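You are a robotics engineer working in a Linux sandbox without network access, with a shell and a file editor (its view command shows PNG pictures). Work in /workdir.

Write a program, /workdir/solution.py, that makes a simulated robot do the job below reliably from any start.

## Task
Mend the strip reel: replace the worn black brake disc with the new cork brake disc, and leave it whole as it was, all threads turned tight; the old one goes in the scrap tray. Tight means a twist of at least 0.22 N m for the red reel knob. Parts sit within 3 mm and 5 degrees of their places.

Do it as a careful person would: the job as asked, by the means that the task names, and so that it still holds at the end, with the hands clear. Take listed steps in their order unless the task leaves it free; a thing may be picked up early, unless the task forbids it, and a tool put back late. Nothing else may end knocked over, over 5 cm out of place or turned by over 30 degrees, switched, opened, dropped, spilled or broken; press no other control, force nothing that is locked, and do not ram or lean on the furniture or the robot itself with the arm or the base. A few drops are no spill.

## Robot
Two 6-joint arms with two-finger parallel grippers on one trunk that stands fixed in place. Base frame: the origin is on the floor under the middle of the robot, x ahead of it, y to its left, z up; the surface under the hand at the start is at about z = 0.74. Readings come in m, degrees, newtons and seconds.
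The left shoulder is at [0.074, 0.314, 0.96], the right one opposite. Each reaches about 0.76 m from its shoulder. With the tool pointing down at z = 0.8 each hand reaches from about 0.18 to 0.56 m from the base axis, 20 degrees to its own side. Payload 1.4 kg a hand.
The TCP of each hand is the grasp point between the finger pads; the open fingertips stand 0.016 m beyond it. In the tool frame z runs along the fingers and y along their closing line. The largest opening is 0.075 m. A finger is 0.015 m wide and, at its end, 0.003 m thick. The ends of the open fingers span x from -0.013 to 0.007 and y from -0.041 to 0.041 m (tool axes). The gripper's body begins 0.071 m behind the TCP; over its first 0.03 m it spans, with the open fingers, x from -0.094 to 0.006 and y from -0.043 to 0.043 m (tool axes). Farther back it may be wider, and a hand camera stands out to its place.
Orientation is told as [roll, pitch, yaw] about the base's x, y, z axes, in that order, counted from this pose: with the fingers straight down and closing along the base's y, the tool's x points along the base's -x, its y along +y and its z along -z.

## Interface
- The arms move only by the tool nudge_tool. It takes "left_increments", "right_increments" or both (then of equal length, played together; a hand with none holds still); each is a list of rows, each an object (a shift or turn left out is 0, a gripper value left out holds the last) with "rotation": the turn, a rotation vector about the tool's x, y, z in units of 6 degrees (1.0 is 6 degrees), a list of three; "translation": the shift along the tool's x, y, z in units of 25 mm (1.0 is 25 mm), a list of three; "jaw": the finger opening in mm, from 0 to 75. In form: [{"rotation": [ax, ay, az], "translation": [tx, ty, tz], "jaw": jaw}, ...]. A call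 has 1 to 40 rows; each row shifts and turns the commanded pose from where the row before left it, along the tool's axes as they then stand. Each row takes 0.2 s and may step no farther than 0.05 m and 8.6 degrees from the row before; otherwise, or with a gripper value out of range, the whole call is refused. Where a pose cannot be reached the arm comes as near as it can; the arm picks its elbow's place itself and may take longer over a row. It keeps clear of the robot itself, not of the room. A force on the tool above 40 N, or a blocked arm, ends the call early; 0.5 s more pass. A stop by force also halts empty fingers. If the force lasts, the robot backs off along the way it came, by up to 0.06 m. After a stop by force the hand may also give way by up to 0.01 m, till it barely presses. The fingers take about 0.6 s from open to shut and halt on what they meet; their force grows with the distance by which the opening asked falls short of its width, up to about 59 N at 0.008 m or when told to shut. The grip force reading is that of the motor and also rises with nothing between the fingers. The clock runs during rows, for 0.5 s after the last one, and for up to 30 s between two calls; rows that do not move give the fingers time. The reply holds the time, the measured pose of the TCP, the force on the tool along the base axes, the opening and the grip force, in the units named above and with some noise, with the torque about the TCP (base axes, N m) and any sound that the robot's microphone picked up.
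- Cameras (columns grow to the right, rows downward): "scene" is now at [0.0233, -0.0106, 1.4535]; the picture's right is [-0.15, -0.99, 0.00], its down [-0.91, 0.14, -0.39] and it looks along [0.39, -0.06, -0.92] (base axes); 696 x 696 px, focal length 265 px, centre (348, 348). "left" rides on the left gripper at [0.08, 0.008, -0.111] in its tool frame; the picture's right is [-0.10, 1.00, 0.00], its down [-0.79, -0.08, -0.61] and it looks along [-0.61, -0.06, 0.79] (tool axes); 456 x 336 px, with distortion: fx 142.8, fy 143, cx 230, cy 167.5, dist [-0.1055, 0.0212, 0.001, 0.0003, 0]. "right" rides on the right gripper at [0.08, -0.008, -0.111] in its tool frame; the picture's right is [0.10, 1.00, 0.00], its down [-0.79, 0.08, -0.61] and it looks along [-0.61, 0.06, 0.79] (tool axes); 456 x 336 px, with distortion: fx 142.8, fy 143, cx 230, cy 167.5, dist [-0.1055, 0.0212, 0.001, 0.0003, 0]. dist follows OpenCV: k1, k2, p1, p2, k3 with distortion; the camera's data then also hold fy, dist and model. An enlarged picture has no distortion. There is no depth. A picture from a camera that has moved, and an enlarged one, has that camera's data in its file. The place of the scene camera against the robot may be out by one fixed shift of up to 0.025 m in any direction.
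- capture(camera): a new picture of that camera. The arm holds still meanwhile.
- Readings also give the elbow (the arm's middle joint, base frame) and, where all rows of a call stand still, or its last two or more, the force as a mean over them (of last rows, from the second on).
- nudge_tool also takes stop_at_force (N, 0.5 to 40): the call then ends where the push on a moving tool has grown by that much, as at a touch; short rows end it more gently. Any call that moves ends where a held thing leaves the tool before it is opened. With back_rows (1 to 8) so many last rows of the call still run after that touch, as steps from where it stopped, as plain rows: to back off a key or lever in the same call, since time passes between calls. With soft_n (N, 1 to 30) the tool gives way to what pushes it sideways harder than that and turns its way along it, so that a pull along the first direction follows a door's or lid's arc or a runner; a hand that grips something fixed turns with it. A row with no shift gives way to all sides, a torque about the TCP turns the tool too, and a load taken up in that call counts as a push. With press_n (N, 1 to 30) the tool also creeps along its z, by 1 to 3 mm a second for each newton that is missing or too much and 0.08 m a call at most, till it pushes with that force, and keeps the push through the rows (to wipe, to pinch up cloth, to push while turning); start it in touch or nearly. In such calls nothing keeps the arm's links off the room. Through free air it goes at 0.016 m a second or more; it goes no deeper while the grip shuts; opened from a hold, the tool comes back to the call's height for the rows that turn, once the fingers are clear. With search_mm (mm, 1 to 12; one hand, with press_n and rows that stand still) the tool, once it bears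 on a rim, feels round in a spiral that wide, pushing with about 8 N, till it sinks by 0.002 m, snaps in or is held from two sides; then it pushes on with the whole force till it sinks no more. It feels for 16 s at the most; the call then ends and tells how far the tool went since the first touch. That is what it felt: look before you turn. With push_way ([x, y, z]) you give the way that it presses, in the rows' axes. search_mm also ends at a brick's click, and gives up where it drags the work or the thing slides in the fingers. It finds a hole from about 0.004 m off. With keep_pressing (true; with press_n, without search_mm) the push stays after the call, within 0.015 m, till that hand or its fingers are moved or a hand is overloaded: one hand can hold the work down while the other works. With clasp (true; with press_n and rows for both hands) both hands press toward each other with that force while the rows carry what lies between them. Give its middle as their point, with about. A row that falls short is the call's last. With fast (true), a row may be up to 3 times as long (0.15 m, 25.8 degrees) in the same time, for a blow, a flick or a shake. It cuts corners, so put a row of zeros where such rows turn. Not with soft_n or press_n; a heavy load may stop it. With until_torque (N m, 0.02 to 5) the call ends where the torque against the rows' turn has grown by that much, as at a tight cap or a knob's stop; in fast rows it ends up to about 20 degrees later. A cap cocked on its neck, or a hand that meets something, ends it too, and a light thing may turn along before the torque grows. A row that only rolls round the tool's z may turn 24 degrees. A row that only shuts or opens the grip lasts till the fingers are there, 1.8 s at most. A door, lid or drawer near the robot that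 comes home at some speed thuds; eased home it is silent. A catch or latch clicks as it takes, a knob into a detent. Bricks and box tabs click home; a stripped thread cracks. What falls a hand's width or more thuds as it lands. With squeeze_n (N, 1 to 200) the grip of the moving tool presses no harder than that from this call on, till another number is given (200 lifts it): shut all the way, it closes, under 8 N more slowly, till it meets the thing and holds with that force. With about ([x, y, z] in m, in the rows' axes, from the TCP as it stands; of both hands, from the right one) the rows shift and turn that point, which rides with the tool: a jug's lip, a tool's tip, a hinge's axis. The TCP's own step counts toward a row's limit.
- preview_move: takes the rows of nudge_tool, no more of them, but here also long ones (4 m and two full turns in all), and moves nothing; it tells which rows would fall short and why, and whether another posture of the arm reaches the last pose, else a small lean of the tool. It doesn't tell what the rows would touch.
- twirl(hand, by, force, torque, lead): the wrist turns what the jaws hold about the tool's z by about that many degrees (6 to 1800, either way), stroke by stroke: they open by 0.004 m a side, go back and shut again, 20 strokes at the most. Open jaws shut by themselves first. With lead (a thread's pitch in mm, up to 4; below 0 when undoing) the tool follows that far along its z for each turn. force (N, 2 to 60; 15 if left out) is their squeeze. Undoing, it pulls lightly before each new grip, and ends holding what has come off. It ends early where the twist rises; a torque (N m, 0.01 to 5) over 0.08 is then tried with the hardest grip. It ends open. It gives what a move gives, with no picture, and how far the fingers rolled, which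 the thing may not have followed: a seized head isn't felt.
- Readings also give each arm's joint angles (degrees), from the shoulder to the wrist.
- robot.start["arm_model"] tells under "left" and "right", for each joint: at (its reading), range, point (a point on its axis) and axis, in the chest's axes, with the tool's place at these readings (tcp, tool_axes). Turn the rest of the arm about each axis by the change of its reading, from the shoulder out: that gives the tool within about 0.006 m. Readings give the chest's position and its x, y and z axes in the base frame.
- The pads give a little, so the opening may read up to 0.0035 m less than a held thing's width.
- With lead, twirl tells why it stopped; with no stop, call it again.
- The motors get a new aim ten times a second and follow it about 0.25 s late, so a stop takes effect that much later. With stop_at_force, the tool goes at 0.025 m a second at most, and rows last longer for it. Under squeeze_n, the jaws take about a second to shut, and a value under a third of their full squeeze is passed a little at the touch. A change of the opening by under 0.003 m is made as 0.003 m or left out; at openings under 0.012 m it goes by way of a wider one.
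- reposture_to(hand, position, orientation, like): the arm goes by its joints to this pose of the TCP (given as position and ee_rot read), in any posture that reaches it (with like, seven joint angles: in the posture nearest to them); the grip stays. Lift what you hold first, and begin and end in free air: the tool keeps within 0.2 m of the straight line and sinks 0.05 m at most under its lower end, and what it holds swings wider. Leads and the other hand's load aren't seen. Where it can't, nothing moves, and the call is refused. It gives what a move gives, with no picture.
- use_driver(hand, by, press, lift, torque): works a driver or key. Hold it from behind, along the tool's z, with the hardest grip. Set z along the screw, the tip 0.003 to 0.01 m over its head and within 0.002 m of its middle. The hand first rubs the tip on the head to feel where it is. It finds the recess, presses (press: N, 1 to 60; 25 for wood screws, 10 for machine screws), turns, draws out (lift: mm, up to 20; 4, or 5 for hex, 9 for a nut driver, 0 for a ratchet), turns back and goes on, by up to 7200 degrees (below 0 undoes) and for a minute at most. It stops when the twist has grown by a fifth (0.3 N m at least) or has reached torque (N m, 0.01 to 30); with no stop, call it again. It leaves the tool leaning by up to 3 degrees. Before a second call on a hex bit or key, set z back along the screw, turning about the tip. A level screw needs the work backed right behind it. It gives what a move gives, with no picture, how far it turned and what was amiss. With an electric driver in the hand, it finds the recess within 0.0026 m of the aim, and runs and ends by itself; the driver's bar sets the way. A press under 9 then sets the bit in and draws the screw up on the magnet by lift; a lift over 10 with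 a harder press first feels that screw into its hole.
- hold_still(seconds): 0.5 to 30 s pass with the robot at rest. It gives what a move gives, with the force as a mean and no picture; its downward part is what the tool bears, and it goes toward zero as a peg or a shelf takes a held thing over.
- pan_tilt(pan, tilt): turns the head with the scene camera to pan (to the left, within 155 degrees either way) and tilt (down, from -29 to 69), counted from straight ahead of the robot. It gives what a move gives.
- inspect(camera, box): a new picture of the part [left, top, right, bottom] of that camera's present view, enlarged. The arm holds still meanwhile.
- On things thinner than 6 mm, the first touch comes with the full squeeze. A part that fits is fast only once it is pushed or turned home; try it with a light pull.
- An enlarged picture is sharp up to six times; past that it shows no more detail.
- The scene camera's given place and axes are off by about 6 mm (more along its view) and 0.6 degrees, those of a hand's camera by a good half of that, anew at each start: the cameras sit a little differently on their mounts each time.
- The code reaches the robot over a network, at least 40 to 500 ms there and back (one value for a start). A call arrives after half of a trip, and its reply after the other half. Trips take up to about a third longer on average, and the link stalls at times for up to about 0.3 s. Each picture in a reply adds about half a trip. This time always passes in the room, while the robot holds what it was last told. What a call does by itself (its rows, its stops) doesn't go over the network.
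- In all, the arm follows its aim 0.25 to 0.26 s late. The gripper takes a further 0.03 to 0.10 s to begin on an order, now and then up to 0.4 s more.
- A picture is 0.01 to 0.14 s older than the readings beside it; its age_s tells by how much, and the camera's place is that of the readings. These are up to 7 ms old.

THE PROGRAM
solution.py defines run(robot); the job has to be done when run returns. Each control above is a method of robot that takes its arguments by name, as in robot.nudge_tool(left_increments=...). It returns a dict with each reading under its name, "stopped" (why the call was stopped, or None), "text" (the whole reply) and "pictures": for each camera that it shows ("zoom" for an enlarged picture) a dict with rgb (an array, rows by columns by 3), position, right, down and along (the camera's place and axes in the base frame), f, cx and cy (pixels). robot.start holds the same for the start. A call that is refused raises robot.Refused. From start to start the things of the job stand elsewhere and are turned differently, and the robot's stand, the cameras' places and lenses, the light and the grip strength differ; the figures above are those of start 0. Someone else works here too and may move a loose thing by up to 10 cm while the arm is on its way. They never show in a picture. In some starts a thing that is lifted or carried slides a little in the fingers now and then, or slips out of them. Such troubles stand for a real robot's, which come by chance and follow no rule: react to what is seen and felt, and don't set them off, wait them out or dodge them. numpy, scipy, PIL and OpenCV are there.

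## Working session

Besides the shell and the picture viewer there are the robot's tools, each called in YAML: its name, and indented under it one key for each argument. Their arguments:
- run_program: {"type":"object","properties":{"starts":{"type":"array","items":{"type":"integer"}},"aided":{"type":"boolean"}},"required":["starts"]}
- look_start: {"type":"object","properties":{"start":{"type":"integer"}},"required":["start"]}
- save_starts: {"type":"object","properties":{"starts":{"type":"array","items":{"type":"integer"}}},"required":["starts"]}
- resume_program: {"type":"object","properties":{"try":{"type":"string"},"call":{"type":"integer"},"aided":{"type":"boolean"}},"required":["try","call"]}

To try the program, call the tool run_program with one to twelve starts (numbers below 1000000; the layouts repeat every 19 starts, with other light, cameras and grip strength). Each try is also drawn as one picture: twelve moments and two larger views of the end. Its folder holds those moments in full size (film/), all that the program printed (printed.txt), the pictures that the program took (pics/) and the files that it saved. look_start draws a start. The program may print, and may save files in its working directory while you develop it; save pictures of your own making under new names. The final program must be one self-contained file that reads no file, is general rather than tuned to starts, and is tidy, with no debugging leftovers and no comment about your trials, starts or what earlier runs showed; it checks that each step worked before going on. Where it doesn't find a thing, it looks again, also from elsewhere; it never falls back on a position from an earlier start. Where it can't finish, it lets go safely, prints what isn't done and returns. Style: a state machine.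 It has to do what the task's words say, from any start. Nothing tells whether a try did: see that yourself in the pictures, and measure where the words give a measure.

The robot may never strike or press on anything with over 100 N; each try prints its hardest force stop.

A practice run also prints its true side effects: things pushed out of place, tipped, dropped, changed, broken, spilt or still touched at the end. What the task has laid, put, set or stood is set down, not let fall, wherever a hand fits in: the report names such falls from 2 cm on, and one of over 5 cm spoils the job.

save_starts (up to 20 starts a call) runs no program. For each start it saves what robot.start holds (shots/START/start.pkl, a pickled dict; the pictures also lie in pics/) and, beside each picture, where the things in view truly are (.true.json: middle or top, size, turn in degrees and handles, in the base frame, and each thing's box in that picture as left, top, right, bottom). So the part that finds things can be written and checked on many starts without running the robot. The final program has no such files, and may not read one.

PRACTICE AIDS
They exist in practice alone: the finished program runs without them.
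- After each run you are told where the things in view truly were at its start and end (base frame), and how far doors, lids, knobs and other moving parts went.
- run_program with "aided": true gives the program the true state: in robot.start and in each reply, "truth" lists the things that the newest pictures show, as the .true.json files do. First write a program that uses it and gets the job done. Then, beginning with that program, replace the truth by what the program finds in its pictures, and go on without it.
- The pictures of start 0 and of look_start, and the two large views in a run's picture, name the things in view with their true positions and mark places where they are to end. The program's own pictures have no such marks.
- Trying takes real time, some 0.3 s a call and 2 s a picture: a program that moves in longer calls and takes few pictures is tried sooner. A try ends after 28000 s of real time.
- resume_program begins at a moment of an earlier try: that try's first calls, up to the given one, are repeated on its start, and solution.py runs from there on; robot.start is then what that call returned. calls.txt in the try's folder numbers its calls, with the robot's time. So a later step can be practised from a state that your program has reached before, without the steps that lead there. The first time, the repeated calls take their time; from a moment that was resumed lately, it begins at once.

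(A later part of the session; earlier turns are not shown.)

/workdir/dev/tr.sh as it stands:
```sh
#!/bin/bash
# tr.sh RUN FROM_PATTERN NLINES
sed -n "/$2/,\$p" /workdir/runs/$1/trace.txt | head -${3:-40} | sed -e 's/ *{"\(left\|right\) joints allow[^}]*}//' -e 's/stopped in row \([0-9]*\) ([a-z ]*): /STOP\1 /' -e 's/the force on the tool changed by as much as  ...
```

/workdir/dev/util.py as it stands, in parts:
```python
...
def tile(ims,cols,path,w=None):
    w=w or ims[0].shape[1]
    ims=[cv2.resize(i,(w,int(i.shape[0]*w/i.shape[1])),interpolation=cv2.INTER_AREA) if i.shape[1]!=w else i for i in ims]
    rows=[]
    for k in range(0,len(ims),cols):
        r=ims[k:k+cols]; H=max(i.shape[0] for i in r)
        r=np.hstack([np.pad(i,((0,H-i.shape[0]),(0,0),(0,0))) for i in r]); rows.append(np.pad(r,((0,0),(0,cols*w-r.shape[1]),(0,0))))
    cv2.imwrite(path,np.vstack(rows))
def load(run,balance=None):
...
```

run_program:
  starts: [96,97,98,99,100,101,102,103,104,105,106,107]

```text
start 96: the program ran to its end; ended at 892 s after 443 calls; force stops 0; side effects: none; picture: runs/044_start96/film.png
truly, at the start (base frame, m): new cork brake disc middle [0.473, -0.183, 0.745], turned -26.0 degrees; brass coil reel middle [0.427, 0.13, 0.799], turned -90.0 degrees; black star keeper middle [0.427, 0.13, 0.806], turned -90.0 degrees; yellow brake spring middle [0.427, 0.13, 0.828], turned -90.0 degrees; red reel knob middle [0.427, 0.13, 0.848], turned -90.0 degrees; scrap tray top [0.311, -0.014, 0.744], turned 46.0 degrees; scrap tray middle [0.311, -0.014, 0.752], turned 46.0 degrees; strip reel leaflet middle [0.638, 0.166, 0.873], turned -97.0 degrees
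truly, at the end (base frame, m): new cork brake disc middle [0.426, 0.13, 0.781], turned 40.0 degrees; brass coil reel middle [0.427, 0.13, 0.799], turned -93.0 degrees; black star keeper middle [0.427, 0.13, 0.806], turned -89.0 degrees; yellow brake spring middle [0.428, 0.131, 0.828], turned -91.0 degrees; red reel knob middle [0.427, 0.13, 0.848], turned 36.0 degrees; worn black brake disc middle [0.313, -0.013, 0.749], turned -119.0 degrees; scrap tray top [0.311, -0.014, 0.744], turned 46.0 degrees; white plug middle [0.251, -0.542, 0.747], turned 1.0 degrees; yellow plug middle [0.335, -0.542, 0.747], turned 1.0 degrees
Done: the cork disc is in, the knob is tight and the worn disc lies in the tray.
calls 443 t 892 cpu 25

start 97: the program ran to its end; ended at 952 s after 465 calls; force stops 0; side effects: none; picture: runs/044_start97/film.png
truly, at the start (base frame, m): new cork brake disc middle [0.251, -0.21, 0.745], turned 169.0 degrees; brass coil reel middle [0.377, 0.18, 0.799], turned -90.0 degrees; black star keeper middle [0.377, 0.18, 0.806], turned -90.0 degrees; yellow brake spring middle [0.377, 0.18, 0.828], turned -90.0 degrees; red reel knob middle [0.377, 0.18, 0.848], turned -90.0 degrees; scrap tray top [0.313, 0.005, 0.744], turned -14.0 degrees; scrap tray middle [0.313, 0.005, 0.752], turned -14.0 degrees; strip reel leaflet middle [0.624, 0.152, 0.873], turned -77.0 degrees
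truly, at the end (base frame, m): new cork brake disc middle [0.377, 0.181, 0.781], turned 150.0 degrees; brass coil reel middle [0.378, 0.179, 0.799], turned -57.0 degrees; black star keeper middle [0.378, 0.18, 0.806], turned -89.0 degrees; yellow brake spring middle [0.377, 0.179, 0.828], turned -89.0 degrees; red reel knob middle [0.377, 0.18, 0.848], turned 87.0 degrees; worn black brake disc middle [0.306, 0.012, 0.749], turned -118.0 degrees; scrap tray top [0.313, 0.005, 0.744], turned -14.0 degrees; white plug middle [0.201, -0.492, 0.747], turned 0.0 degrees; yellow plug middle [0.285, -0.492, 0.747], turned 0.0 degrees
park: the left hand was stopped on its way: stopped in row 21 (left hand): the held thing left the tool; the commanded pose is now the measured one
pick_up: the new cork brake disc lies a little way off
pick_up: the left hand was stopped on its way: stopped in row 7 (left hand): the held thing left the tool; the commanded pose is now the measured one
pick_up: the left hand was stopped on its way: stopped in row 5 (left hand): the held thing left the tool; the commanded pose is now the measured one
pick_up: the left hand was stopped on its way: stopped in row 17 (left hand): the held thing left the tool; the commanded pose is now the measured one
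Done: the cork disc is in, the knob is tight and the worn disc lies in the tray.
calls 465 t 952 cpu 34

start 98: the program ran to its end; ended at 848 s after 433 calls; force stops 0; side effects: none; picture: runs/044_start98/film.png
truly, at the start (base frame, m): new cork brake disc middle [0.279, -0.042, 0.745], turned -158.0 degrees; brass coil reel middle [0.377, 0.08, 0.799], turned -90.0 degrees; black star keeper middle [0.377, 0.08, 0.806], turned -90.0 degrees; yellow brake spring middle [0.377, 0.08, 0.828], turned -90.0 degrees; red reel knob middle [0.377, 0.08, 0.848], turned -90.0 degrees; scrap tray top [0.3, -0.283, 0.744], turned -42.0 degrees; scrap tray middle [0.3, -0.283, 0.752], turned -42.0 degrees; strip reel leaflet middle [0.628, 0.046, 0.873], turned -81.0 degrees
truly, at the end (base frame, m): new cork brake disc middle [0.377, 0.079, 0.781], turned -136.0 degrees; brass coil reel middle [0.378, 0.079, 0.799], turned -91.0 degrees; black star keeper middle [0.378, 0.081, 0.806], turned -90.0 degrees; yellow brake spring middle [0.377, 0.08, 0.828], turned -92.0 degrees; red reel knob middle [0.377, 0.08, 0.848], turned 93.0 degrees; worn black brake disc middle [0.298, -0.274, 0.749], turned 165.0 degrees; scrap tray top [0.3, -0.283, 0.744], turned -42.0 degrees; white plug middle [0.201, -0.592, 0.747], turned 0.0 degrees; yellow plug middle [0.285, -0.592, 0.747], turned 0.0 degrees; scrap tray middle [0.3, -0.283, 0.752], turned -42.0 degrees
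Done: the cork disc is in, the knob is tight and the worn disc lies in the tray.
calls 433 t 848 cpu 26

start 99: the program ran to its end; ended at 865 s after 433 calls; force stops 0; side effects: none; picture: runs/044_start99/film.png
truly, at the start (base frame, m): new cork brake disc middle [0.363, -0.282, 0.745], turned 38.0 degrees; brass coil reel middle [0.427, 0.08, 0.799], turned -90.0 degrees; black star keeper middle [0.427, 0.08, 0.806], turned -90.0 degrees; yellow brake spring middle [0.427, 0.08, 0.828], turned -90.0 degrees; red reel knob middle [0.427, 0.08, 0.848], turned -90.0 degrees; scrap tray top [0.375, -0.067, 0.744], turned 83.0 degrees; scrap tray middle [0.375, -0.067, 0.752], turned 83.0 degrees
truly, at the end (base frame, m): new cork brake disc middle [0.427, 0.081, 0.781], turned 109.0 degrees; brass coil reel middle [0.428, 0.08, 0.799], turned -99.0 degrees; black star keeper middle [0.428, 0.08, 0.806], turned -91.0 degrees; yellow brake spring middle [0.427, 0.081, 0.828], turned -91.0 degrees; red reel knob middle [0.427, 0.08, 0.848], turned 86.0 degrees; worn black brake disc middle [0.372, -0.068, 0.749], turned 161.0 degrees; scrap tray top [0.375, -0.067, 0.744], turned 83.0 degrees; white plug middle [0.251, -0.592, 0.747], turned 0.0 degrees; yellow plug middle [0.335, -0.592, 0.747], turned 0.0 degrees
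Done: the cork disc is in, the knob is tight and the worn disc lies in the tray.
calls 433 t 865 cpu 24

start 100: the program ran to its end; ended at 899 s after 425 calls; force stops 0; side effects: none; picture: runs/044_start100/film.png
truly, at the start (base frame, m): new cork brake disc middle [0.252, -0.082, 0.745], turned -161.0 degrees; brass coil reel middle [0.429, -0.104, 0.799], turned -135.0 degrees; black star keeper middle [0.429, -0.104, 0.806], turned -135.0 degrees; red reel knob middle [0.429, -0.104, 0.848], turned -135.0 degrees; scrap tray top [0.302, -0.276, 0.744], turned -48.0 degrees; scrap tray middle [0.302, -0.276, 0.752], turned -48.0 degrees; strip reel leaflet middle [0.653, -0.322, 0.873], turned -132.0 degrees
truly, at the end (base frame, m): new cork brake disc middle [0.43, -0.103, 0.781], turned 167.0 degrees; brass coil reel middle [0.429, -0.104, 0.799], turned -128.0 degrees; black star keeper middle [0.43, -0.104, 0.806], turned -135.0 degrees; yellow brake spring middle [0.429, -0.103, 0.828], turned -127.0 degrees; red reel knob middle [0.429, -0.104, 0.848], turned 47.0 degrees; worn black brake disc middle [0.304, -0.273, 0.749], turned -157.0 degrees; scrap tray top [0.302, -0.276, 0.744], turned -48.0 degrees; scrap tray middle [0.302, -0.276, 0.752], turned -48.0 degrees; yellow plug middle [-0.111, -0.514, 0.747], turned -44.0 degrees
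Done: the cork disc is in, the knob is tight and the worn disc lies in the tray.
calls 425 t 899 cpu 23

start 101: the program ran to its end; ended at 876 s after 433 calls; force stops 0; side effects: none; picture: runs/044_start101/film.png
truly, at the start (base frame, m): new cork brake disc middle [0.379, -0.168, 0.745], turned 100.0 degrees; brass coil reel middle [0.427, 0.13, 0.799], turned -90.0 degrees; black star keeper middle [0.427, 0.13, 0.806], turned -90.0 degrees; yellow brake spring middle [0.427, 0.13, 0.828], turned -90.0 degrees; red reel knob middle [0.427, 0.13, 0.848], turned -90.0 degrees; scrap tray top [0.291, 0.014, 0.744], turned 9.0 degrees; scrap tray middle [0.291, 0.014, 0.752], turned 9.0 degrees
truly, at the end (base frame, m): new cork brake disc middle [0.428, 0.13, 0.781], turned 51.0 degrees; brass coil reel middle [0.427, 0.13, 0.799], turned -93.0 degrees; black star keeper middle [0.427, 0.129, 0.806], turned -90.0 degrees; yellow brake spring middle [0.427, 0.131, 0.828], turned -94.0 degrees; red reel knob middle [0.427, 0.13, 0.848], turned 87.0 degrees; worn black brake disc middle [0.285, 0.019, 0.749], turned -120.0 degrees; scrap tray top [0.291, 0.014, 0.744], turned 9.0 degrees; white plug middle [0.251, -0.542, 0.747], turned 0.0 degrees; yellow plug middle [0.335, -0.542, 0.747], turned 0.0 degrees
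pick_up: the new cork brake disc lies a little way off
Done: the cork disc is in, the knob is tight and the worn disc lies in the tray.
calls 433 t 876 cpu 26

start 102: the program ran to its end; ended at 893 s after 400 calls; force stops 0; side effects: none; picture: runs/044_start102/film.png
truly, at the start (base frame, m): new cork brake disc middle [0.341, 0.068, 0.745], turned 25.0 degrees; brass coil reel middle [0.427, 0.23, 0.799], turned -90.0 degrees; black star keeper middle [0.427, 0.23, 0.806], turned -90.0 degrees; red reel knob middle [0.427, 0.23, 0.848], turned -90.0 degrees; scrap tray top [0.325, -0.104, 0.744], turned -135.0 degrees; yellow plug middle [0.335, -0.442, 0.747], turned 1.0 degrees; white plug middle [0.251, -0.442, 0.747], turned 1.0 degrees; scrap tray middle [0.325, -0.104, 0.752], turned -135.0 degrees; strip reel leaflet middle [0.678, 0.181, 0.873], turned -85.0 degrees
truly, at the end (base frame, m): new cork brake disc middle [0.426, 0.23, 0.781], turned 55.0 degrees; brass coil reel middle [0.427, 0.231, 0.799], turned -90.0 degrees; black star keeper middle [0.427, 0.231, 0.806], turned -91.0 degrees; yellow brake spring middle [0.426, 0.23, 0.828], turned -90.0 degrees; red reel knob middle [0.427, 0.23, 0.848], turned 95.0 degrees; worn black brake disc middle [0.321, -0.1, 0.749], turned 154.0 degrees; scrap tray top [0.325, -0.104, 0.744], turned -135.0 degrees; white plug middle [0.251, -0.442, 0.747], turned 1.0 degrees; yellow plug middle [0.335, -0.442, 0.747], turned 1.0 degrees
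Done: the cork disc is in, the knob is tight and the worn disc lies in the tray.
calls 400 t 893 cpu 23

start 103: the program ran to its end; ended at 948 s after 414 calls; force stops 0; side effects: none; picture: runs/044_start103/film.png
truly, at the start (base frame, m): new cork brake disc middle [0.377, 0.041, 0.745], turned -113.0 degrees; brass coil reel middle [0.377, 0.18, 0.799], turned -90.0 degrees; black star keeper middle [0.377, 0.18, 0.806], turned -90.0 degrees; yellow brake spring middle [0.377, 0.18, 0.828], turned -90.0 degrees; red reel knob middle [0.377, 0.18, 0.848], turned -90.0 degrees; scrap tray top [0.342, -0.108, 0.744], turned 110.0 degrees; scrap tray middle [0.342, -0.108, 0.752], turned 110.0 degrees; strip reel leaflet middle [0.648, 0.224, 0.873], turned -105.0 degrees
truly, at the end (base frame, m): new cork brake disc middle [0.377, 0.18, 0.781], turned -95.0 degrees; brass coil reel middle [0.378, 0.18, 0.799], turned -87.0 degrees; black star keeper middle [0.378, 0.18, 0.806], turned -90.0 degrees; yellow brake spring middle [0.377, 0.179, 0.828], turned -86.0 degrees; red reel knob middle [0.377, 0.18, 0.848], turned 86.0 degrees; worn black brake disc middle [0.342, -0.107, 0.749], turned 127.0 degrees; scrap tray top [0.342, -0.108, 0.744], turned 110.0 degrees; white plug middle [0.201, -0.492, 0.747], turned 0.0 degrees; yellow plug middle [0.285, -0.492, 0.747], turned 0.0 degrees
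Done: the cork disc is in, the knob is tight and the worn disc lies in the tray.
calls 414 t 948 cpu 24

start 104: the program ran to its end; ended at 911 s after 462 calls; force stops 0; side effects: none; picture: runs/044_start104/film.png
truly, at the start (base frame, m): new cork brake disc middle [0.358, -0.157, 0.745], turned -4.0 degrees; brass coil reel middle [0.377, 0.13, 0.799], turned -90.0 degrees; black star keeper middle [0.377, 0.13, 0.806], turned -90.0 degrees; yellow brake spring middle [0.377, 0.13, 0.828], turned -90.0 degrees; red reel knob middle [0.377, 0.13, 0.848], turned -90.0 degrees; scrap tray top [0.344, -0.035, 0.744], turned -27.0 degrees; scrap tray middle [0.344, -0.035, 0.752], turned -27.0 degrees; strip reel leaflet middle [0.605, 0.212, 0.873], turned -81.0 degrees
truly, at the end (base frame, m): new cork brake disc middle [0.377, 0.13, 0.781], turned 54.0 degrees; brass coil reel middle [0.378, 0.129, 0.799], turned -96.0 degrees; black star keeper middle [0.377, 0.131, 0.806], turned -90.0 degrees; yellow brake spring middle [0.378, 0.13, 0.828], turned -96.0 degrees; red reel knob middle [0.377, 0.13, 0.848], turned 92.0 degrees; worn black brake disc middle [0.346, -0.033, 0.749], turned -146.0 degrees; scrap tray top [0.344, -0.035, 0.744], turned -27.0 degrees; white plug middle [0.201, -0.542, 0.747], turned 1.0 degrees; yellow plug middle [0.285, -0.542, 0.747], turned 1.0 degrees
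pick_up: the brass coil reel lies a little way off
Done: the cork disc is in, the knob is tight and the worn disc lies in the tray.
calls 462 t 910 cpu 26

start 105: the program ran to its end; ended at 1034 s after 432 calls; force stops 0; side effects: none; picture: runs/044_start105/film.png
truly, at the start (base frame, m): new cork brake disc middle [0.502, -0.178, 0.745], turned 60.0 degrees; brass coil reel middle [0.477, 0.18, 0.799], turned -90.0 degrees; black star keeper middle [0.477, 0.18, 0.806], turned -90.0 degrees; yellow brake spring middle [0.477, 0.18, 0.828], turned -90.0 degrees; red reel knob middle [0.477, 0.18, 0.848], turned -90.0 degrees; scrap tray top [0.469, -0.007, 0.744], turned 2.0 degrees; scrap tray middle [0.469, -0.007, 0.752], turned 2.0 degrees
truly, at the end (base frame, m): new cork brake disc middle [0.478, 0.179, 0.781], turned -137.0 degrees; brass coil reel middle [0.476, 0.18, 0.799], turned -83.0 degrees; black star keeper middle [0.477, 0.181, 0.806], turned -91.0 degrees; yellow brake spring middle [0.477, 0.18, 0.828], turned -88.0 degrees; red reel knob middle [0.477, 0.18, 0.848], turned 93.0 degrees; worn black brake disc middle [0.461, -0.006, 0.749], turned 138.0 degrees; scrap tray top [0.469, -0.007, 0.744], turned 2.0 degrees; white plug middle [0.301, -0.492, 0.747], turned 0.0 degrees; yellow plug middle [0.385, -0.492, 0.747], turned 0.0 degrees
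pick_up: the new cork brake disc lies a little way off
Done: the cork disc is in, the knob is tight and the worn disc lies in the tray.
calls 432 t 1034 cpu 30

start 106: the program ran to its end; ended at 984 s after 481 calls; force stops 0; side effects: none; picture: runs/044_start106/film.png
truly, at the start (base frame, m): new cork brake disc middle [0.419, 0.047, 0.745], turned -13.0 degrees; brass coil reel middle [0.477, 0.18, 0.799], turned -90.0 degrees; black star keeper middle [0.477, 0.18, 0.806], turned -90.0 degrees; red reel knob middle [0.477, 0.18, 0.848], turned -90.0 degrees; scrap tray top [0.381, -0.142, 0.744], turned 31.0 degrees; scrap tray middle [0.381, -0.142, 0.752], turned 31.0 degrees
truly, at the end (base frame, m): new cork brake disc middle [0.477, 0.179, 0.781], turned 16.0 degrees; brass coil reel middle [0.477, 0.179, 0.799], turned -93.0 degrees; black star keeper middle [0.477, 0.18, 0.806], turned -90.0 degrees; yellow brake spring middle [0.478, 0.18, 0.828], turned -92.0 degrees; red reel knob middle [0.477, 0.18, 0.848], turned -28.0 degrees; worn black brake disc middle [0.383, -0.133, 0.749], turned -125.0 degrees; scrap tray top [0.381, -0.142, 0.744], turned 31.0 degrees; white plug middle [0.301, -0.492, 0.747], turned 1.0 degrees; yellow plug middle [0.385, -0.492, 0.747], turned 1.0 degrees
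take_off: the left hand was stopped on its way: stopped in row 7 (left hand): the held thing left the tool; the commanded pose is now the measured one
start_thread: the left hand was stopped on its way: stopped in row 5 (left hand): the held thing left the tool; the commanded pose is now the measured one
pick_up: the red reel knob does not lie as it seemed to
park: the left hand was stopped on its way: stopped in row 5 (left hand): the held thing left the tool; the commanded pose is now the measured one
Done: the cork disc is in, the knob is tight and the worn disc lies in the tray.
calls 481 t 984 cpu 41

start 107: the program ran to its end; ended at 786 s after 380 calls; force stops 0; side effects: none; picture: runs/044_start107/film.png
truly, at the start (base frame, m): new cork brake disc middle [0.423, 0.061, 0.745], turned 81.0 degrees; brass coil reel middle [0.377, 0.18, 0.799], turned -90.0 degrees; black star keeper middle [0.377, 0.18, 0.806], turned -90.0 degrees; yellow brake spring middle [0.377, 0.18, 0.828], turned -90.0 degrees; red reel knob middle [0.377, 0.18, 0.848], turned -90.0 degrees; scrap tray top [0.266, 0.038, 0.744], turned -80.0 degrees; scrap tray middle [0.266, 0.038, 0.752], turned -80.0 degrees; strip reel leaflet middle [0.62, 0.229, 0.873], turned -98.0 degrees
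truly, at the end (base frame, m): new cork brake disc middle [0.376, 0.18, 0.781], turned 63.0 degrees; brass coil reel middle [0.376, 0.18, 0.799], turned -89.0 degrees; black star keeper middle [0.376, 0.18, 0.806], turned -90.0 degrees; yellow brake spring middle [0.376, 0.18, 0.828], turned -89.0 degrees; red reel knob middle [0.377, 0.18, 0.848], turned 9.0 degrees; worn black brake disc middle [0.264, 0.045, 0.749], turned -122.0 degrees; scrap tray top [0.266, 0.038, 0.744], turned -80.0 degrees; white plug middle [0.201, -0.492, 0.747], turned 0.0 degrees; yellow plug middle [0.285, -0.492, 0.747], turned 0.0 degrees
Done: the cork disc is in, the knob is tight and the worn disc lies in the tray.
calls 380 t 786 cpu 23
```

```bash
cd /workdir/dev; grep -n "fit v.* \(reel\|disc\|spring\) \[" ../runs/044_start98/trace.txt | awk '{print $3,$4,$5,$6,$7}' | tr '\n' ';' | cut -c1-1500
```

```text
v0 reel [380.6 87. 783.1];v0 disc [283.3 -33.4 731.;v14 spring [376.1 82.9 818.4];v15 spring [377.7 82.9 866.9];v16 spring [317. 382.2 775.7];v17 spring [316.4 381.5 738.2];v24 reel [377.4 83.8 786.9];v25 reel [379.7 82.3 857.4];v26 reel [376.8 261.8 777.3];v27 reel [375.4 260.2 739.3];v29 disc [377.2 83.4 775.9];v30 disc [375.7 81.9 868.9];v31 disc [376.3 -52.6 776.6];v32 disc [375.4 -54.3 744.5];v34 disc [373.1 -51.2 741.5];v35 disc [371.8 -53.6 739.7];v36 disc [371.7 -53.2 740.2];v37 disc [372.2 -52.1 868.9];v40 disc [ 293.3 -273.6;v42 disc [278.8 -39.5 742.2];v43 disc [277.8 -40. 742.3];v44 disc [277.9 -39.7 741.2];v45 disc [277.8 -39.6 869.7];v46 disc [376.7 82.7 870.4];v49 disc [376.8 83. 776.;v50 reel [375.6 262.2 739.;v51 reel [374.1 261.1 737.9];v52 reel [373.1 259.6 737.9];v53 reel [373.6 260.2 856.8];v54 reel [378.5 82.6 863.4];v57 reel [376.8 82.3 786.7];v66 spring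 [316.8 381.5 740.;v67 spring [315.7 379.8 740.1];v68 spring [315. 379.5 740.5];v69 spring [315.7 379.5 869.8];v70 spring [377.2 80.5 870.3];v73 spring [376. 83.2 818.4];
```

```bash
cd /workdir/dev; python3 - <<'E'
from util import *
log,V=load('044_start98')
ims=[cv2.resize(np.clip(V[i].rgb*1.3,0,255).astype(np.uint8)[...,::-1],(560,int(560*V[i].rgb.shape[0]/V[i].rgb.shape[1]))) for i in (24,27,57,49,43,73)]
tile(ims,3,'../v/a.png')
E
```

```text
(no output)
```

View /workdir/v/a.png

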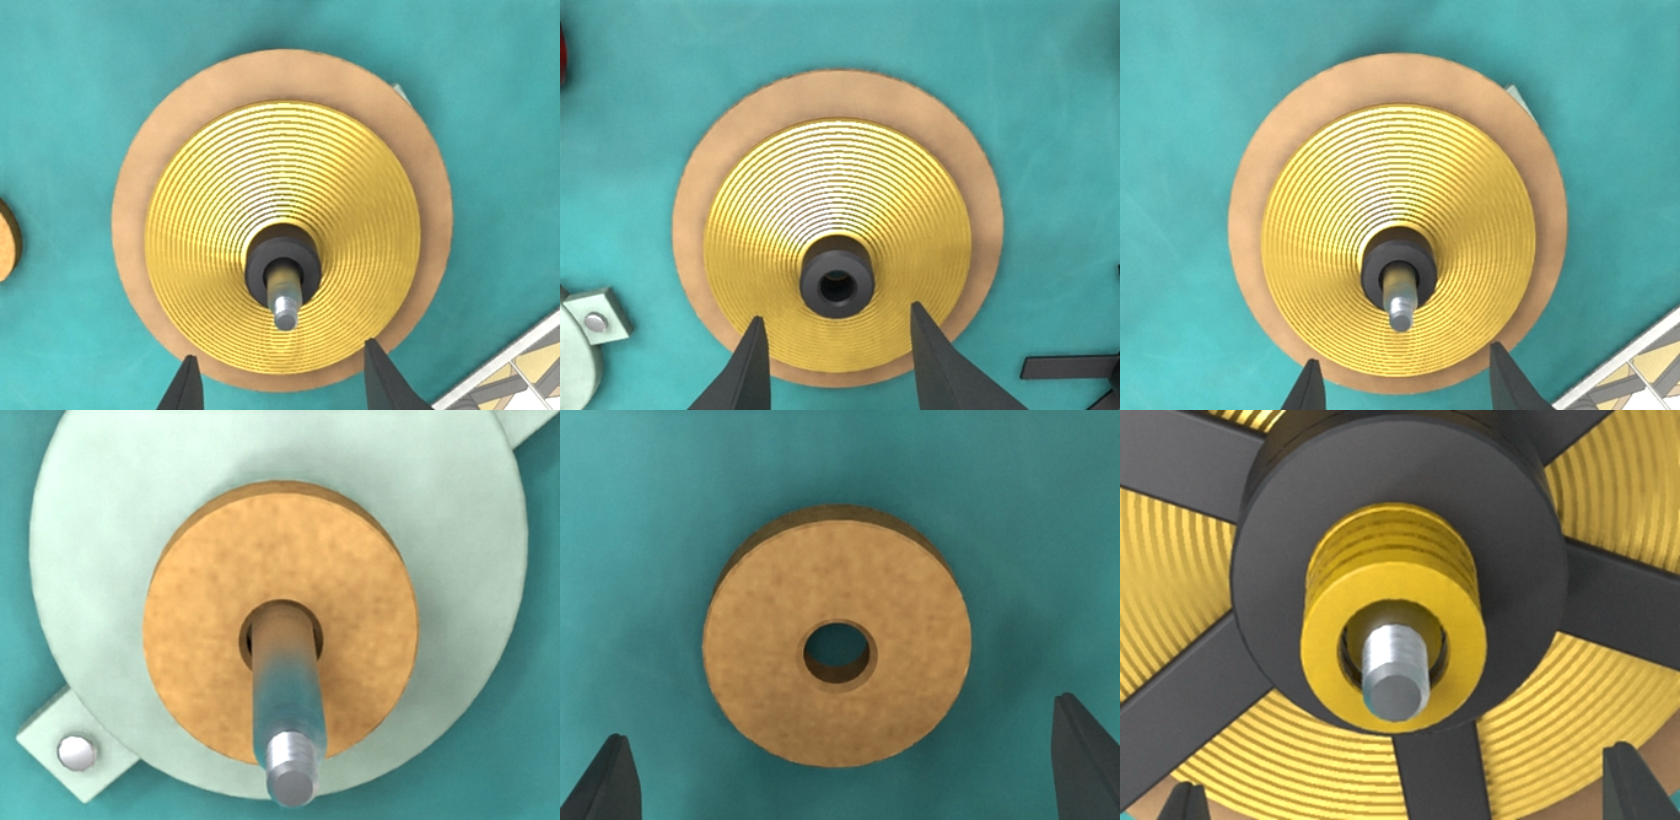

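run_program:
  starts: [108,109,110,111,112,113,114,115,116,117,118,119]

```text
start 108: the program ran to its end; ended at 971 s after 441 calls; force stops 0; side effects: none; picture: runs/045_start108/film.png
truly, at the start (base frame, m): new cork brake disc middle [0.269, -0.107, 0.745], turned 46.0 degrees; brass coil reel middle [0.427, 0.08, 0.799], turned -90.0 degrees; black star keeper middle [0.427, 0.08, 0.806], turned -90.0 degrees; yellow brake spring middle [0.427, 0.08, 0.828], turned -90.0 degrees; red reel knob middle [0.427, 0.08, 0.848], turned -90.0 degrees; scrap tray top [0.463, -0.127, 0.744], turned -146.0 degrees; scrap tray middle [0.463, -0.127, 0.752], turned -146.0 degrees
truly, at the end (base frame, m): new cork brake disc middle [0.427, 0.08, 0.781], turned 78.0 degrees; brass coil reel middle [0.428, 0.08, 0.799], turned -100.0 degrees; black star keeper middle [0.428, 0.08, 0.806], turned -90.0 degrees; yellow brake spring middle [0.428, 0.08, 0.828], turned -92.0 degrees; red reel knob middle [0.427, 0.08, 0.848], turned 93.0 degrees; worn black brake disc middle [0.458, -0.134, 0.749], turned -132.0 degrees; scrap tray top [0.463, -0.127, 0.744], turned -146.0 degrees; white plug middle [0.251, -0.592, 0.747], turned 0.0 degrees; yellow plug middle [0.335, -0.592, 0.747], turned 0.0 degrees
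start_thread: the knob's thread has not caught
Done: the cork disc is in, the knob is tight and the worn disc lies in the tray.
calls 441 t 971 cpu 33

start 109: the program ran to its end; ended at 1727 s after 835 calls; force stops 0; side effects: none; picture: runs/045_start109/film.png
truly, at the start (base frame, m): new cork brake disc middle [0.318, -0.2, 0.745], turned -41.0 degrees; brass coil reel middle [0.477, 0.08, 0.799], turned -90.0 degrees; black star keeper middle [0.477, 0.08, 0.806], turned -90.0 degrees; red reel knob middle [0.477, 0.08, 0.848], turned -90.0 degrees; scrap tray top [0.448, -0.202, 0.744], turned -110.0 degrees; scrap tray middle [0.448, -0.202, 0.752], turned -110.0 degrees
truly, at the end (base frame, m): new cork brake disc middle [0.478, 0.08, 0.781], turned -66.0 degrees; brass coil reel middle [0.478, 0.08, 0.799], turned -84.0 degrees; black star keeper middle [0.478, 0.08, 0.806], turned -90.0 degrees; yellow brake spring middle [0.477, 0.08, 0.828], turned -85.0 degrees; red reel knob middle [0.477, 0.08, 0.848], turned -65.0 degrees; worn black brake disc middle [0.446, -0.203, 0.749], turned -54.0 degrees; scrap tray top [0.448, -0.202, 0.744], turned -110.0 degrees; white plug middle [0.301, -0.592, 0.747], turned 0.0 degrees; yellow plug middle [0.385, -0.592, 0.747], turned 0.0 degrees; scrap tray middle [0.448, -0.202, 0.752], turned -110.0 degrees
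pick_up: the new cork brake disc lies a little way off
Done: the cork disc is in, the knob is tight and the worn disc lies in the tray.
calls 835 t 1727 cpu 42

start 110: the program ran to its end; ended at 919 s after 462 calls; force stops 0; side effects: none; picture: runs/045_start110/film.png
truly, at the start (base frame, m): new cork brake disc middle [0.447, 0.088, 0.745], turned -144.0 degrees; brass coil reel middle [0.477, 0.23, 0.799], turned -90.0 degrees; black star keeper middle [0.477, 0.23, 0.806], turned -90.0 degrees; yellow brake spring middle [0.477, 0.23, 0.828], turned -90.0 degrees; red reel knob middle [0.477, 0.23, 0.848], turned -90.0 degrees; scrap tray top [0.382, -0.145, 0.744], turned -96.0 degrees; scrap tray middle [0.382, -0.145, 0.752], turned -96.0 degrees
truly, at the end (base frame, m): new cork brake disc middle [0.477, 0.23, 0.781], turned -84.0 degrees; brass coil reel middle [0.478, 0.23, 0.799], turned -87.0 degrees; black star keeper middle [0.477, 0.229, 0.806], turned -90.0 degrees; yellow brake spring middle [0.478, 0.23, 0.828], turned -89.0 degrees; red reel knob middle [0.477, 0.23, 0.848], turned -35.0 degrees; worn black brake disc middle [0.381, -0.146, 0.749], turned -151.0 degrees; scrap tray top [0.382, -0.145, 0.744], turned -96.0 degrees; white plug middle [0.301, -0.442, 0.747], turned 0.0 degrees; yellow plug middle [0.385, -0.442, 0.747], turned 0.0 degrees
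take_off: the left hand was stopped on its way: stopped in row 6 (left hand): the held thing left the tool; the commanded pose is now the measured one
pick_up: the brass coil reel lies a little way off
Done: the cork disc is in, the knob is tight and the worn disc lies in the tray.
calls 462 t 918 cpu 30

start 111: the program ran to its end; ended at 864 s after 440 calls; force stops 0; side effects: none; picture: runs/045_start111/film.png
truly, at the start (base frame, m): new cork brake disc middle [0.319, 0.135, 0.745], turned -147.0 degrees; brass coil reel middle [0.477, 0.18, 0.799], turned -90.0 degrees; black star keeper middle [0.477, 0.18, 0.806], turned -90.0 degrees; yellow brake spring middle [0.477, 0.18, 0.828], turned -90.0 degrees; red reel knob middle [0.477, 0.18, 0.848], turned -90.0 degrees; scrap tray top [0.498, -0.01, 0.744], turned 33.0 degrees; yellow plug middle [0.385, -0.492, 0.747], turned 1.0 degrees; white plug middle [0.301, -0.492, 0.747], turned 1.0 degrees; scrap tray middle [0.498, -0.01, 0.752], turned 33.0 degrees
truly, at the end (base frame, m): new cork brake disc middle [0.477, 0.179, 0.781], turned -131.0 degrees; brass coil reel middle [0.478, 0.181, 0.799], turned -84.0 degrees; black star keeper middle [0.477, 0.181, 0.806], turned -91.0 degrees; yellow brake spring middle [0.477, 0.18, 0.828], turned -82.0 degrees; red reel knob middle [0.477, 0.18, 0.848], turned 88.0 degrees; worn black brake disc middle [0.502, -0.014, 0.749], turned 141.0 degrees; scrap tray top [0.498, -0.01, 0.744], turned 33.0 degrees; white plug middle [0.301, -0.492, 0.747], turned 1.0 degrees; yellow plug middle [0.385, -0.492, 0.747], turned 1.0 degrees
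Done: the cork disc is in, the knob is tight and the worn disc lies in the tray.
calls 440 t 864 cpu 41

start 112: the program ran to its end; ended at 889 s after 454 calls; force stops 0; side effects: none; picture: runs/045_start112/film.png
truly, at the start (base frame, m): new cork brake disc middle [0.198, -0.147, 0.745], turned 6.0 degrees; brass coil reel middle [0.377, 0.08, 0.799], turned -90.0 degrees; black star keeper middle [0.377, 0.08, 0.806], turned -90.0 degrees; yellow brake spring middle [0.377, 0.08, 0.828], turned -90.0 degrees; red reel knob middle [0.377, 0.08, 0.848], turned -90.0 degrees; scrap tray top [0.408, -0.077, 0.744], turned 124.0 degrees; scrap tray middle [0.408, -0.077, 0.752], turned 124.0 degrees
truly, at the end (base frame, m): new cork brake disc middle [0.378, 0.08, 0.781], turned 105.0 degrees; brass coil reel middle [0.378, 0.08, 0.799], turned -104.0 degrees; black star keeper middle [0.377, 0.08, 0.806], turned -102.0 degrees; yellow brake spring middle [0.377, 0.08, 0.828], turned -92.0 degrees; red reel knob middle [0.377, 0.08, 0.848], turned 91.0 degrees; worn black brake disc middle [0.403, -0.071, 0.749], turned 169.0 degrees; scrap tray top [0.408, -0.077, 0.744], turned 124.0 degrees; white plug middle [0.201, -0.592, 0.747], turned 1.0 degrees; yellow plug middle [0.285, -0.592, 0.747], turned 1.0 degrees
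park: the left hand was stopped on its way: stopped in row 5 (left hand): the held thing left the tool; the commanded pose is now the measured one
pick_up: the brass coil reel lies a little way off
Done: the cork disc is in, the knob is tight and the worn disc lies in the tray.
calls 454 t 889 cpu 32

start 113: the program ran to its end; ended at 869 s after 410 calls; force stops 0; side effects: none; picture: runs/045_start113/film.png
truly, at the start (base frame, m): new cork brake disc middle [0.378, -0.027, 0.745], turned 42.0 degrees; brass coil reel middle [0.427, 0.23, 0.799], turned -90.0 degrees; black star keeper middle [0.427, 0.23, 0.806], turned -90.0 degrees; red reel knob middle [0.427, 0.23, 0.848], turned -90.0 degrees; scrap tray top [0.341, 0.108, 0.744], turned 163.0 degrees; yellow plug middle [0.335, -0.442, 0.747], turned 1.0 degrees; white plug middle [0.251, -0.442, 0.747], turned 1.0 degrees; scrap tray middle [0.341, 0.108, 0.752], turned 163.0 degrees
truly, at the end (base frame, m): new cork brake disc middle [0.427, 0.229, 0.781], turned 147.0 degrees; brass coil reel middle [0.428, 0.23, 0.799], turned -89.0 degrees; black star keeper middle [0.427, 0.231, 0.806], turned -90.0 degrees; yellow brake spring middle [0.428, 0.23, 0.828], turned -89.0 degrees; red reel knob middle [0.427, 0.23, 0.848], turned 107.0 degrees; worn black brake disc middle [0.341, 0.108, 0.749], turned -112.0 degrees; scrap tray top [0.341, 0.108, 0.744], turned 163.0 degrees; white plug middle [0.251, -0.442, 0.747], turned 1.0 degrees; yellow plug middle [0.335, -0.442, 0.747], turned 1.0 degrees
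Done: the cork disc is in, the knob is tight and the worn disc lies in the tray.
calls 410 t 869 cpu 26

start 114: the program ran to its end; ended at 934 s after 450 calls; force stops 0; side effects: none; picture: runs/045_start114/film.png
truly, at the start (base frame, m): new cork brake disc middle [0.405, 0.059, 0.745], turned -156.0 degrees; brass coil reel middle [0.477, 0.18, 0.799], turned -90.0 degrees; black star keeper middle [0.477, 0.18, 0.806], turned -90.0 degrees; yellow brake spring middle [0.477, 0.18, 0.828], turned -90.0 degrees; red reel knob middle [0.477, 0.18, 0.848], turned -90.0 degrees; scrap tray top [0.375, -0.121, 0.744], turned -171.0 degrees; scrap tray middle [0.375, -0.121, 0.752], turned -171.0 degrees; strip reel leaflet middle [0.675, 0.248, 0.873], turned -89.0 degrees
truly, at the end (base frame, m): new cork brake disc middle [0.478, 0.18, 0.781], turned -137.0 degrees; brass coil reel middle [0.478, 0.18, 0.799], turned -84.0 degrees; black star keeper middle [0.478, 0.18, 0.806], turned -151.0 degrees; red reel knob middle [0.477, 0.18, 0.848], turned 88.0 degrees; worn black brake disc middle [0.376, -0.121, 0.749], turned -140.0 degrees; scrap tray top [0.375, -0.121, 0.744], turned -171.0 degrees; white plug middle [0.301, -0.492, 0.747], turned 0.0 degrees; yellow plug middle [0.385, -0.492, 0.747], turned 0.0 degrees
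pick_up: the worn black brake disc lies a little way off
pick_up: the black star keeper lies a little way off
Done: the cork disc is in, the knob is tight and the worn disc lies in the tray.
calls 450 t 934 cpu 43

start 115: the program ran to its end; ended at 893 s after 434 calls; force stops 0; side effects: none; picture: runs/045_start115/film.png
truly, at the start (base frame, m): new cork brake disc middle [0.473, -0.183, 0.745], turned -26.0 degrees; brass coil reel middle [0.427, 0.13, 0.799], turned -90.0 degrees; black star keeper middle [0.427, 0.13, 0.806], turned -90.0 degrees; yellow brake spring middle [0.427, 0.13, 0.828], turned -90.0 degrees; red reel knob middle [0.427, 0.13, 0.848], turned -90.0 degrees; scrap tray top [0.311, -0.014, 0.744], turned 46.0 degrees; scrap tray middle [0.311, -0.014, 0.752], turned 46.0 degrees; strip reel leaflet middle [0.638, 0.166, 0.873], turned -97.0 degrees
truly, at the end (base frame, m): new cork brake disc middle [0.427, 0.13, 0.781], turned 29.0 degrees; brass coil reel middle [0.427, 0.129, 0.799], turned -92.0 degrees; black star keeper middle [0.427, 0.129, 0.806], turned -90.0 degrees; yellow brake spring middle [0.428, 0.13, 0.828], turned -92.0 degrees; red reel knob middle [0.427, 0.13, 0.848], turned 91.0 degrees; worn black brake disc middle [0.307, -0.011, 0.749], turned -118.0 degrees; scrap tray top [0.311, -0.014, 0.744], turned 46.0 degrees; white plug middle [0.251, -0.542, 0.747], turned 0.0 degrees; yellow plug middle [0.335, -0.542, 0.747], turned 0.0 degrees
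Done: the cork disc is in, the knob is tight and the worn disc lies in the tray.
calls 434 t 893 cpu 27

start 116: the program ran to its end; ended at 884 s after 439 calls; force stops 0; side effects: none; picture: runs/045_start116/film.png
truly, at the start (base frame, m): new cork brake disc middle [0.251, -0.21, 0.745], turned 169.0 degrees; brass coil reel middle [0.377, 0.18, 0.799], turned -90.0 degrees; black star keeper middle [0.377, 0.18, 0.806], turned -90.0 degrees; red reel knob middle [0.377, 0.18, 0.848], turned -90.0 degrees; scrap tray top [0.313, 0.005, 0.744], turned -14.0 degrees; yellow plug middle [0.285, -0.492, 0.747], turned 1.0 degrees; scrap tray middle [0.313, 0.005, 0.752], turned -14.0 degrees; strip reel leaflet middle [0.624, 0.152, 0.873], turned -77.0 degrees
truly, at the end (base frame, m): new cork brake disc middle [0.377, 0.179, 0.781], turned -109.0 degrees; brass coil reel middle [0.378, 0.18, 0.799], turned -90.0 degrees; black star keeper middle [0.378, 0.18, 0.806], turned -90.0 degrees; yellow brake spring middle [0.378, 0.18, 0.828], turned -90.0 degrees; red reel knob middle [0.377, 0.18, 0.848], turned 86.0 degrees; worn black brake disc middle [0.308, 0.011, 0.749], turned -120.0 degrees; scrap tray top [0.313, 0.005, 0.744], turned -14.0 degrees; white plug middle [0.201, -0.492, 0.747], turned 1.0 degrees; yellow plug middle [0.285, -0.492, 0.747], turned 1.0 degrees
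Done: the cork disc is in, the knob is tight and the worn disc lies in the tray.
calls 439 t 884 cpu 27

start 117: the program ran to its end; ended at 870 s after 458 calls; force stops 0; side effects: none; picture: runs/045_start117/film.png
truly, at the start (base frame, m): new cork brake disc middle [0.279, -0.042, 0.745], turned -158.0 degrees; brass coil reel middle [0.377, 0.08, 0.799], turned -90.0 degrees; black star keeper middle [0.377, 0.08, 0.806], turned -90.0 degrees; yellow brake spring middle [0.377, 0.08, 0.828], turned -90.0 degrees; red reel knob middle [0.377, 0.08, 0.848], turned -90.0 degrees; scrap tray top [0.3, -0.283, 0.744], turned -42.0 degrees; scrap tray middle [0.3, -0.283, 0.752], turned -42.0 degrees; strip reel leaflet middle [0.628, 0.046, 0.873], turned -81.0 degrees
truly, at the end (base frame, m): new cork brake disc middle [0.378, 0.079, 0.781], turned -80.0 degrees; brass coil reel middle [0.378, 0.08, 0.799], turned -91.0 degrees; black star keeper middle [0.377, 0.081, 0.806], turned -90.0 degrees; yellow brake spring middle [0.378, 0.08, 0.828], turned -92.0 degrees; red reel knob middle [0.377, 0.08, 0.848], turned 101.0 degrees; worn black brake disc middle [0.3, -0.284, 0.749], turned -163.0 degrees; scrap tray top [0.3, -0.283, 0.744], turned -42.0 degrees; white plug middle [0.201, -0.592, 0.747], turned 0.0 degrees; yellow plug middle [0.285, -0.592, 0.747], turned 0.0 degrees; scrap tray middle [0.3, -0.283, 0.752], turned -42.0 degrees
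pick_up: the new cork brake disc lies a little way off
Done: the cork disc is in, the knob is tight and the worn disc lies in the tray.
calls 458 t 870 cpu 30

start 118: the program ran to its end; ended at 926 s after 437 calls; force stops 0; side effects: none; picture: runs/045_start118/film.png
truly, at the start (base frame, m): new cork brake disc middle [0.363, -0.282, 0.745], turned 38.0 degrees; brass coil reel middle [0.427, 0.08, 0.799], turned -90.0 degrees; black star keeper middle [0.427, 0.08, 0.806], turned -90.0 degrees; yellow brake spring middle [0.427, 0.08, 0.828], turned -90.0 degrees; red reel knob middle [0.427, 0.08, 0.848], turned -90.0 degrees; scrap tray top [0.375, -0.067, 0.744], turned 83.0 degrees; scrap tray middle [0.375, -0.067, 0.752], turned 83.0 degrees
truly, at the end (base frame, m): new cork brake disc middle [0.426, 0.08, 0.781], turned 111.0 degrees; brass coil reel middle [0.427, 0.081, 0.799], turned -98.0 degrees; black star keeper middle [0.426, 0.08, 0.806], turned -90.0 degrees; yellow brake spring middle [0.427, 0.081, 0.828], turned -98.0 degrees; red reel knob middle [0.427, 0.08, 0.848], turned 97.0 degrees; worn black brake disc middle [0.375, -0.065, 0.749], turned 162.0 degrees; scrap tray top [0.375, -0.067, 0.744], turned 83.0 degrees; white plug middle [0.251, -0.592, 0.747], turned 0.0 degrees; yellow plug middle [0.335, -0.592, 0.747], turned 0.0 degrees
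Done: the cork disc is in, the knob is tight and the worn disc lies in the tray.
calls 437 t 926 cpu 28

start 119: the program ran to its end; ended at 806 s after 393 calls; force stops 0; side effects: none; picture: runs/045_start119/film.png
truly, at the start (base frame, m): new cork brake disc middle [0.252, -0.082, 0.745], turned -161.0 degrees; brass coil reel middle [0.429, -0.104, 0.799], turned -135.0 degrees; black star keeper middle [0.429, -0.104, 0.806], turned -135.0 degrees; red reel knob middle [0.429, -0.104, 0.848], turned -135.0 degrees; scrap tray top [0.302, -0.276, 0.744], turned -48.0 degrees; scrap tray middle [0.302, -0.276, 0.752], turned -48.0 degrees; strip reel leaflet middle [0.653, -0.322, 0.873], turned -132.0 degrees
truly, at the end (base frame, m): new cork brake disc middle [0.429, -0.104, 0.781], turned 179.0 degrees; brass coil reel middle [0.43, -0.104, 0.799], turned -129.0 degrees; black star keeper middle [0.429, -0.104, 0.806], turned -136.0 degrees; yellow brake spring middle [0.429, -0.105, 0.828], turned -128.0 degrees; red reel knob middle [0.429, -0.104, 0.848], turned 17.0 degrees; worn black brake disc middle [0.294, -0.264, 0.749], turned -155.0 degrees; scrap tray top [0.302, -0.276, 0.744], turned -48.0 degrees; scrap tray middle [0.302, -0.276, 0.752], turned -48.0 degrees; yellow plug middle [-0.111, -0.514, 0.747], turned -44.0 degrees
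Done: the cork disc is in, the knob is tight and the worn disc lies in the tray.
calls 393 t 806 cpu 28
```

```bash
cd /workdir/dev; grep -n "^==\|^!!\|keeper" ../runs/045_start112/trace.txt | cut -c1-140 | head -70
```

```text
1:== survey  call 0 t0
6:== line_up  call 5 t10
22:== unscrew knob call 20 t36
126:== park knob call 123 t274
129:!! the left hand was stopped on its way: stopped in row 5 (left hand): the held thing left the tool; the commanded pose is now the measu
130:== recover knob call 125 t281
132:== seek knob call 126 t282
135:== pick_up knob call 129 t285
146:== park knob call 139 t300
155:== take_off spring call 147 t310
166:== park spring call 157 t323
175:== take_off keeper call 165 t336
178:   fit v25 keeper [378.8  79.8 794.1] d [ 0.1  0.9 -0.9] tilt [ 0.2 -0.5] yaw -29 
187:   fit v26 keeper [380.6  77.6 863.5] d [ 0.6 -0.5  0.4] tilt [ 0.3 -0.2] yaw -29 
188:== park keeper call 177 t354
191:   fit v27 keeper [308.4 364.3 775.1] d [-0.  -0.1  0.1] tilt [ 0.2 -0.8] yaw 20 
196:   fit v28 keeper [307.6 363.9 738.8] d [-1.   0.6 -1.2] tilt [ 1.2 -0.9] yaw 18  
197:== take_off reel call 185 t367
210:== park reel call 197 t386
219:== take_off disc call 205 t398
231:== scrap disc call 216 t415
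241:== pick_up disc call 228 t432
261:== park disc call 247 t471
270:== pick_up disc call 255 t484
287:== put_on disc call 271 t516
300:== pick_up reel call 283 t533
307:!! the brass coil reel lies a little way off
308:== recover reel call 289 t538
309:== pick_up reel call 289 t538
321:== put_on reel call 300 t554
334:== pick_up keeper call 312 t570
336:   fit v68 keeper [307.1 363.6 739.4] d [-0.7 -0.1 -0.6] tilt [ 1.  -0.9] yaw 18  
338:   fit v69 keeper [307.2 363.8 739. ] d [-0.   0.3 -1. ] tilt [ 0.7 -1.1] yaw 18  
341:   fit v70 keeper [307.2 362.4 739.1] d [-0.1 -1.3 -0.9] tilt [ 0.6 -1. ] yaw 18  
345:   fit v71 keeper [307.7 362.5 863.9] d [ 0.3 -0.7 -0.6] tilt [ 0.  -0.9] yaw 18 
346:== put_on keeper call 323 t587
348:   fit v72 keeper [378.8  79.  864. ] d [-1.   0.4 -0.9] tilt [-0.2  1.1] yaw -34 
358:   fit v75 keeper [377.7  78.8 794.5] d [-0.9 -0.1 -0.5] tilt [-0.4 -0.5] yaw -41 
359:== pick_up spring call 335 t605
370:== put_on spring call 345 t620
382:== pick_up knob call 356 t634
394:== start_thread knob call 367 t649
406:== screw_down knob call 378 t668
462:== tighten knob call 433 t851
480:== check  call 450 t878
```

```bash
cd /workdir/dev; ./tr.sh 045_start108 '== start_thread' 24 190; grep -n "spring" ../runs/045_start114/trace.txt | tail -5 | cut -c1-150; ls ../runs/045_start114/film
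```

```text
== start_thread knob call 342 t689
 #343 t694 l n16 p [422.4 76.1 888. ] yaw 58.2 F [-1.2, 0.5, -0.2] Tz -0.03 w 36.8 28.3 
 fit v80 knob [422.5 76.2 869.4] d [-0.1 0. 0. ] tilt [ 0.3 -0.1] yaw 58 
 spindle v81 [ 0.7 0.4 46.9]
 #346 t696 l n3 p [425.3 76.6 873.6] yaw 58.6 F [0.5, 0.2, -0.6] Tz -0.01 w 36.8 28.8 
 #347 t698 l n2 p [425.3 77.6 871.5] yaw 58.6 F [0.5, -0.2, -0.5] Tz 0.0 w 36.8 28.6 
 #348 t699 l n2 p [425.7 76.3 874. ] yaw 58.5 F [-0.4, 0.5, -0.7] Tz -0.04 w 36.8 28.7 
 #349 t701 l n11 sf4 p [426.2 75.5 868.3] yaw 58.6 F [-0.7, 0.1, 0.5] Tz 0.04 w 36.8 29.0 STOP8 force
 #350 t702 l n1 p [423.7 76.4 866.4] yaw 58.5 F [0.3, -0.7, -0.2] Tz 0.01 w 36.8 28.3 
 #351 t708 l n25 {'until_torque': 0.15} p [424.6 76.7 865.8] yaw -121.1 F [-1.3, 0.2, 1.6] Tz -0.01 w 36.8 29.0 
 #352 t709 l n2 p [424.8 77.7 868.1] yaw -121.2 F [-0.6, -0.1, -0.5] Tz 0.02 w 36.8 27.7 
 #353 t710 l n2 p [424.6 77.5 871.6] yaw -121.2 F [-0.8, -1.2, -0.4] Tz -0.01 w 36.8 28.6 
 #354 t712 l n3 p [424.7 78. 884.9] yaw -121.3 F [0.4, -0.3, 0.0] Tz -0.01 w 36.8 27.9 
 fit v82 knob [425.1 78.2 865.3] d [ 0.1 0.3 -0.5] tilt [0.1 0. ] yaw -121 
!! the knob's thread has not caught
== recover knob call 355 t712
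== start_thread knob call 355 t712
 #356 t719 l n30 p [424.5 77.2 889.3] yaw 58.3 F [1.6, -0.4, 0.5] Tz -0.01 w 36.8 28.7 
 fit v83 knob [424.3 77.3 870. ] d [-0. -0. 0.1] tilt [ 0.2 -0.2] yaw 58 
 spindle v84 [ 0.9 0.6 47.2]
 #359 t721 l n3 p [423.4 77.9 873.2] yaw 58.4 F [0.6, -0.4, -0.1] Tz 0.02 w 36.8 28.5 
 #360 t722 l n2 p [426.6 77.1 874.2] yaw 58.5 F [-1.3, -0.7, -0.3] Tz -0.01 w 36.8 28.7 
 #361 t724 l n2 p [425.8 76.9 873.1] yaw 58.7 F [-1.7, -0.4, -0.9] Tz 0.02 w 36.8 28.3 
 #362 t726 l n11 sf4 p [424.2 77.1 864.1] yaw 58.7 F [-4.3, 0.8, 0.4] Tz 0.06 w 36.8 29.5 STOP9 force
357:   fit v76 spring [343.6 117.4 739.8] d [-0.5  0.3 -0.2] tilt [ 0.  -0.1] yaw -37  
361:   fit v77 spring [342.7 118.5 868.3] d [-0.7  0.4  0.4] tilt [ 0.1 -0.3] yaw -37 
362:== put_on spring call 338 t644
364:   fit v78 spring [472.4 181.5 869.4] d [-0.  -0.  -0.1] tilt [0.1 0.3] yaw -0 
374:   fit v81 spring [474.9 182.3 818.3] d [0.5 0.7 0.3] tilt [0. 0.] yaw -0 
00_0s.png
01_41s.png
02_65s.png
03_119s.png
04_157s.png
05_229s.png
06_291s.png
07_403s.png
08_510s.png
09_703s.png
10_827s.png
11_934s.png
```

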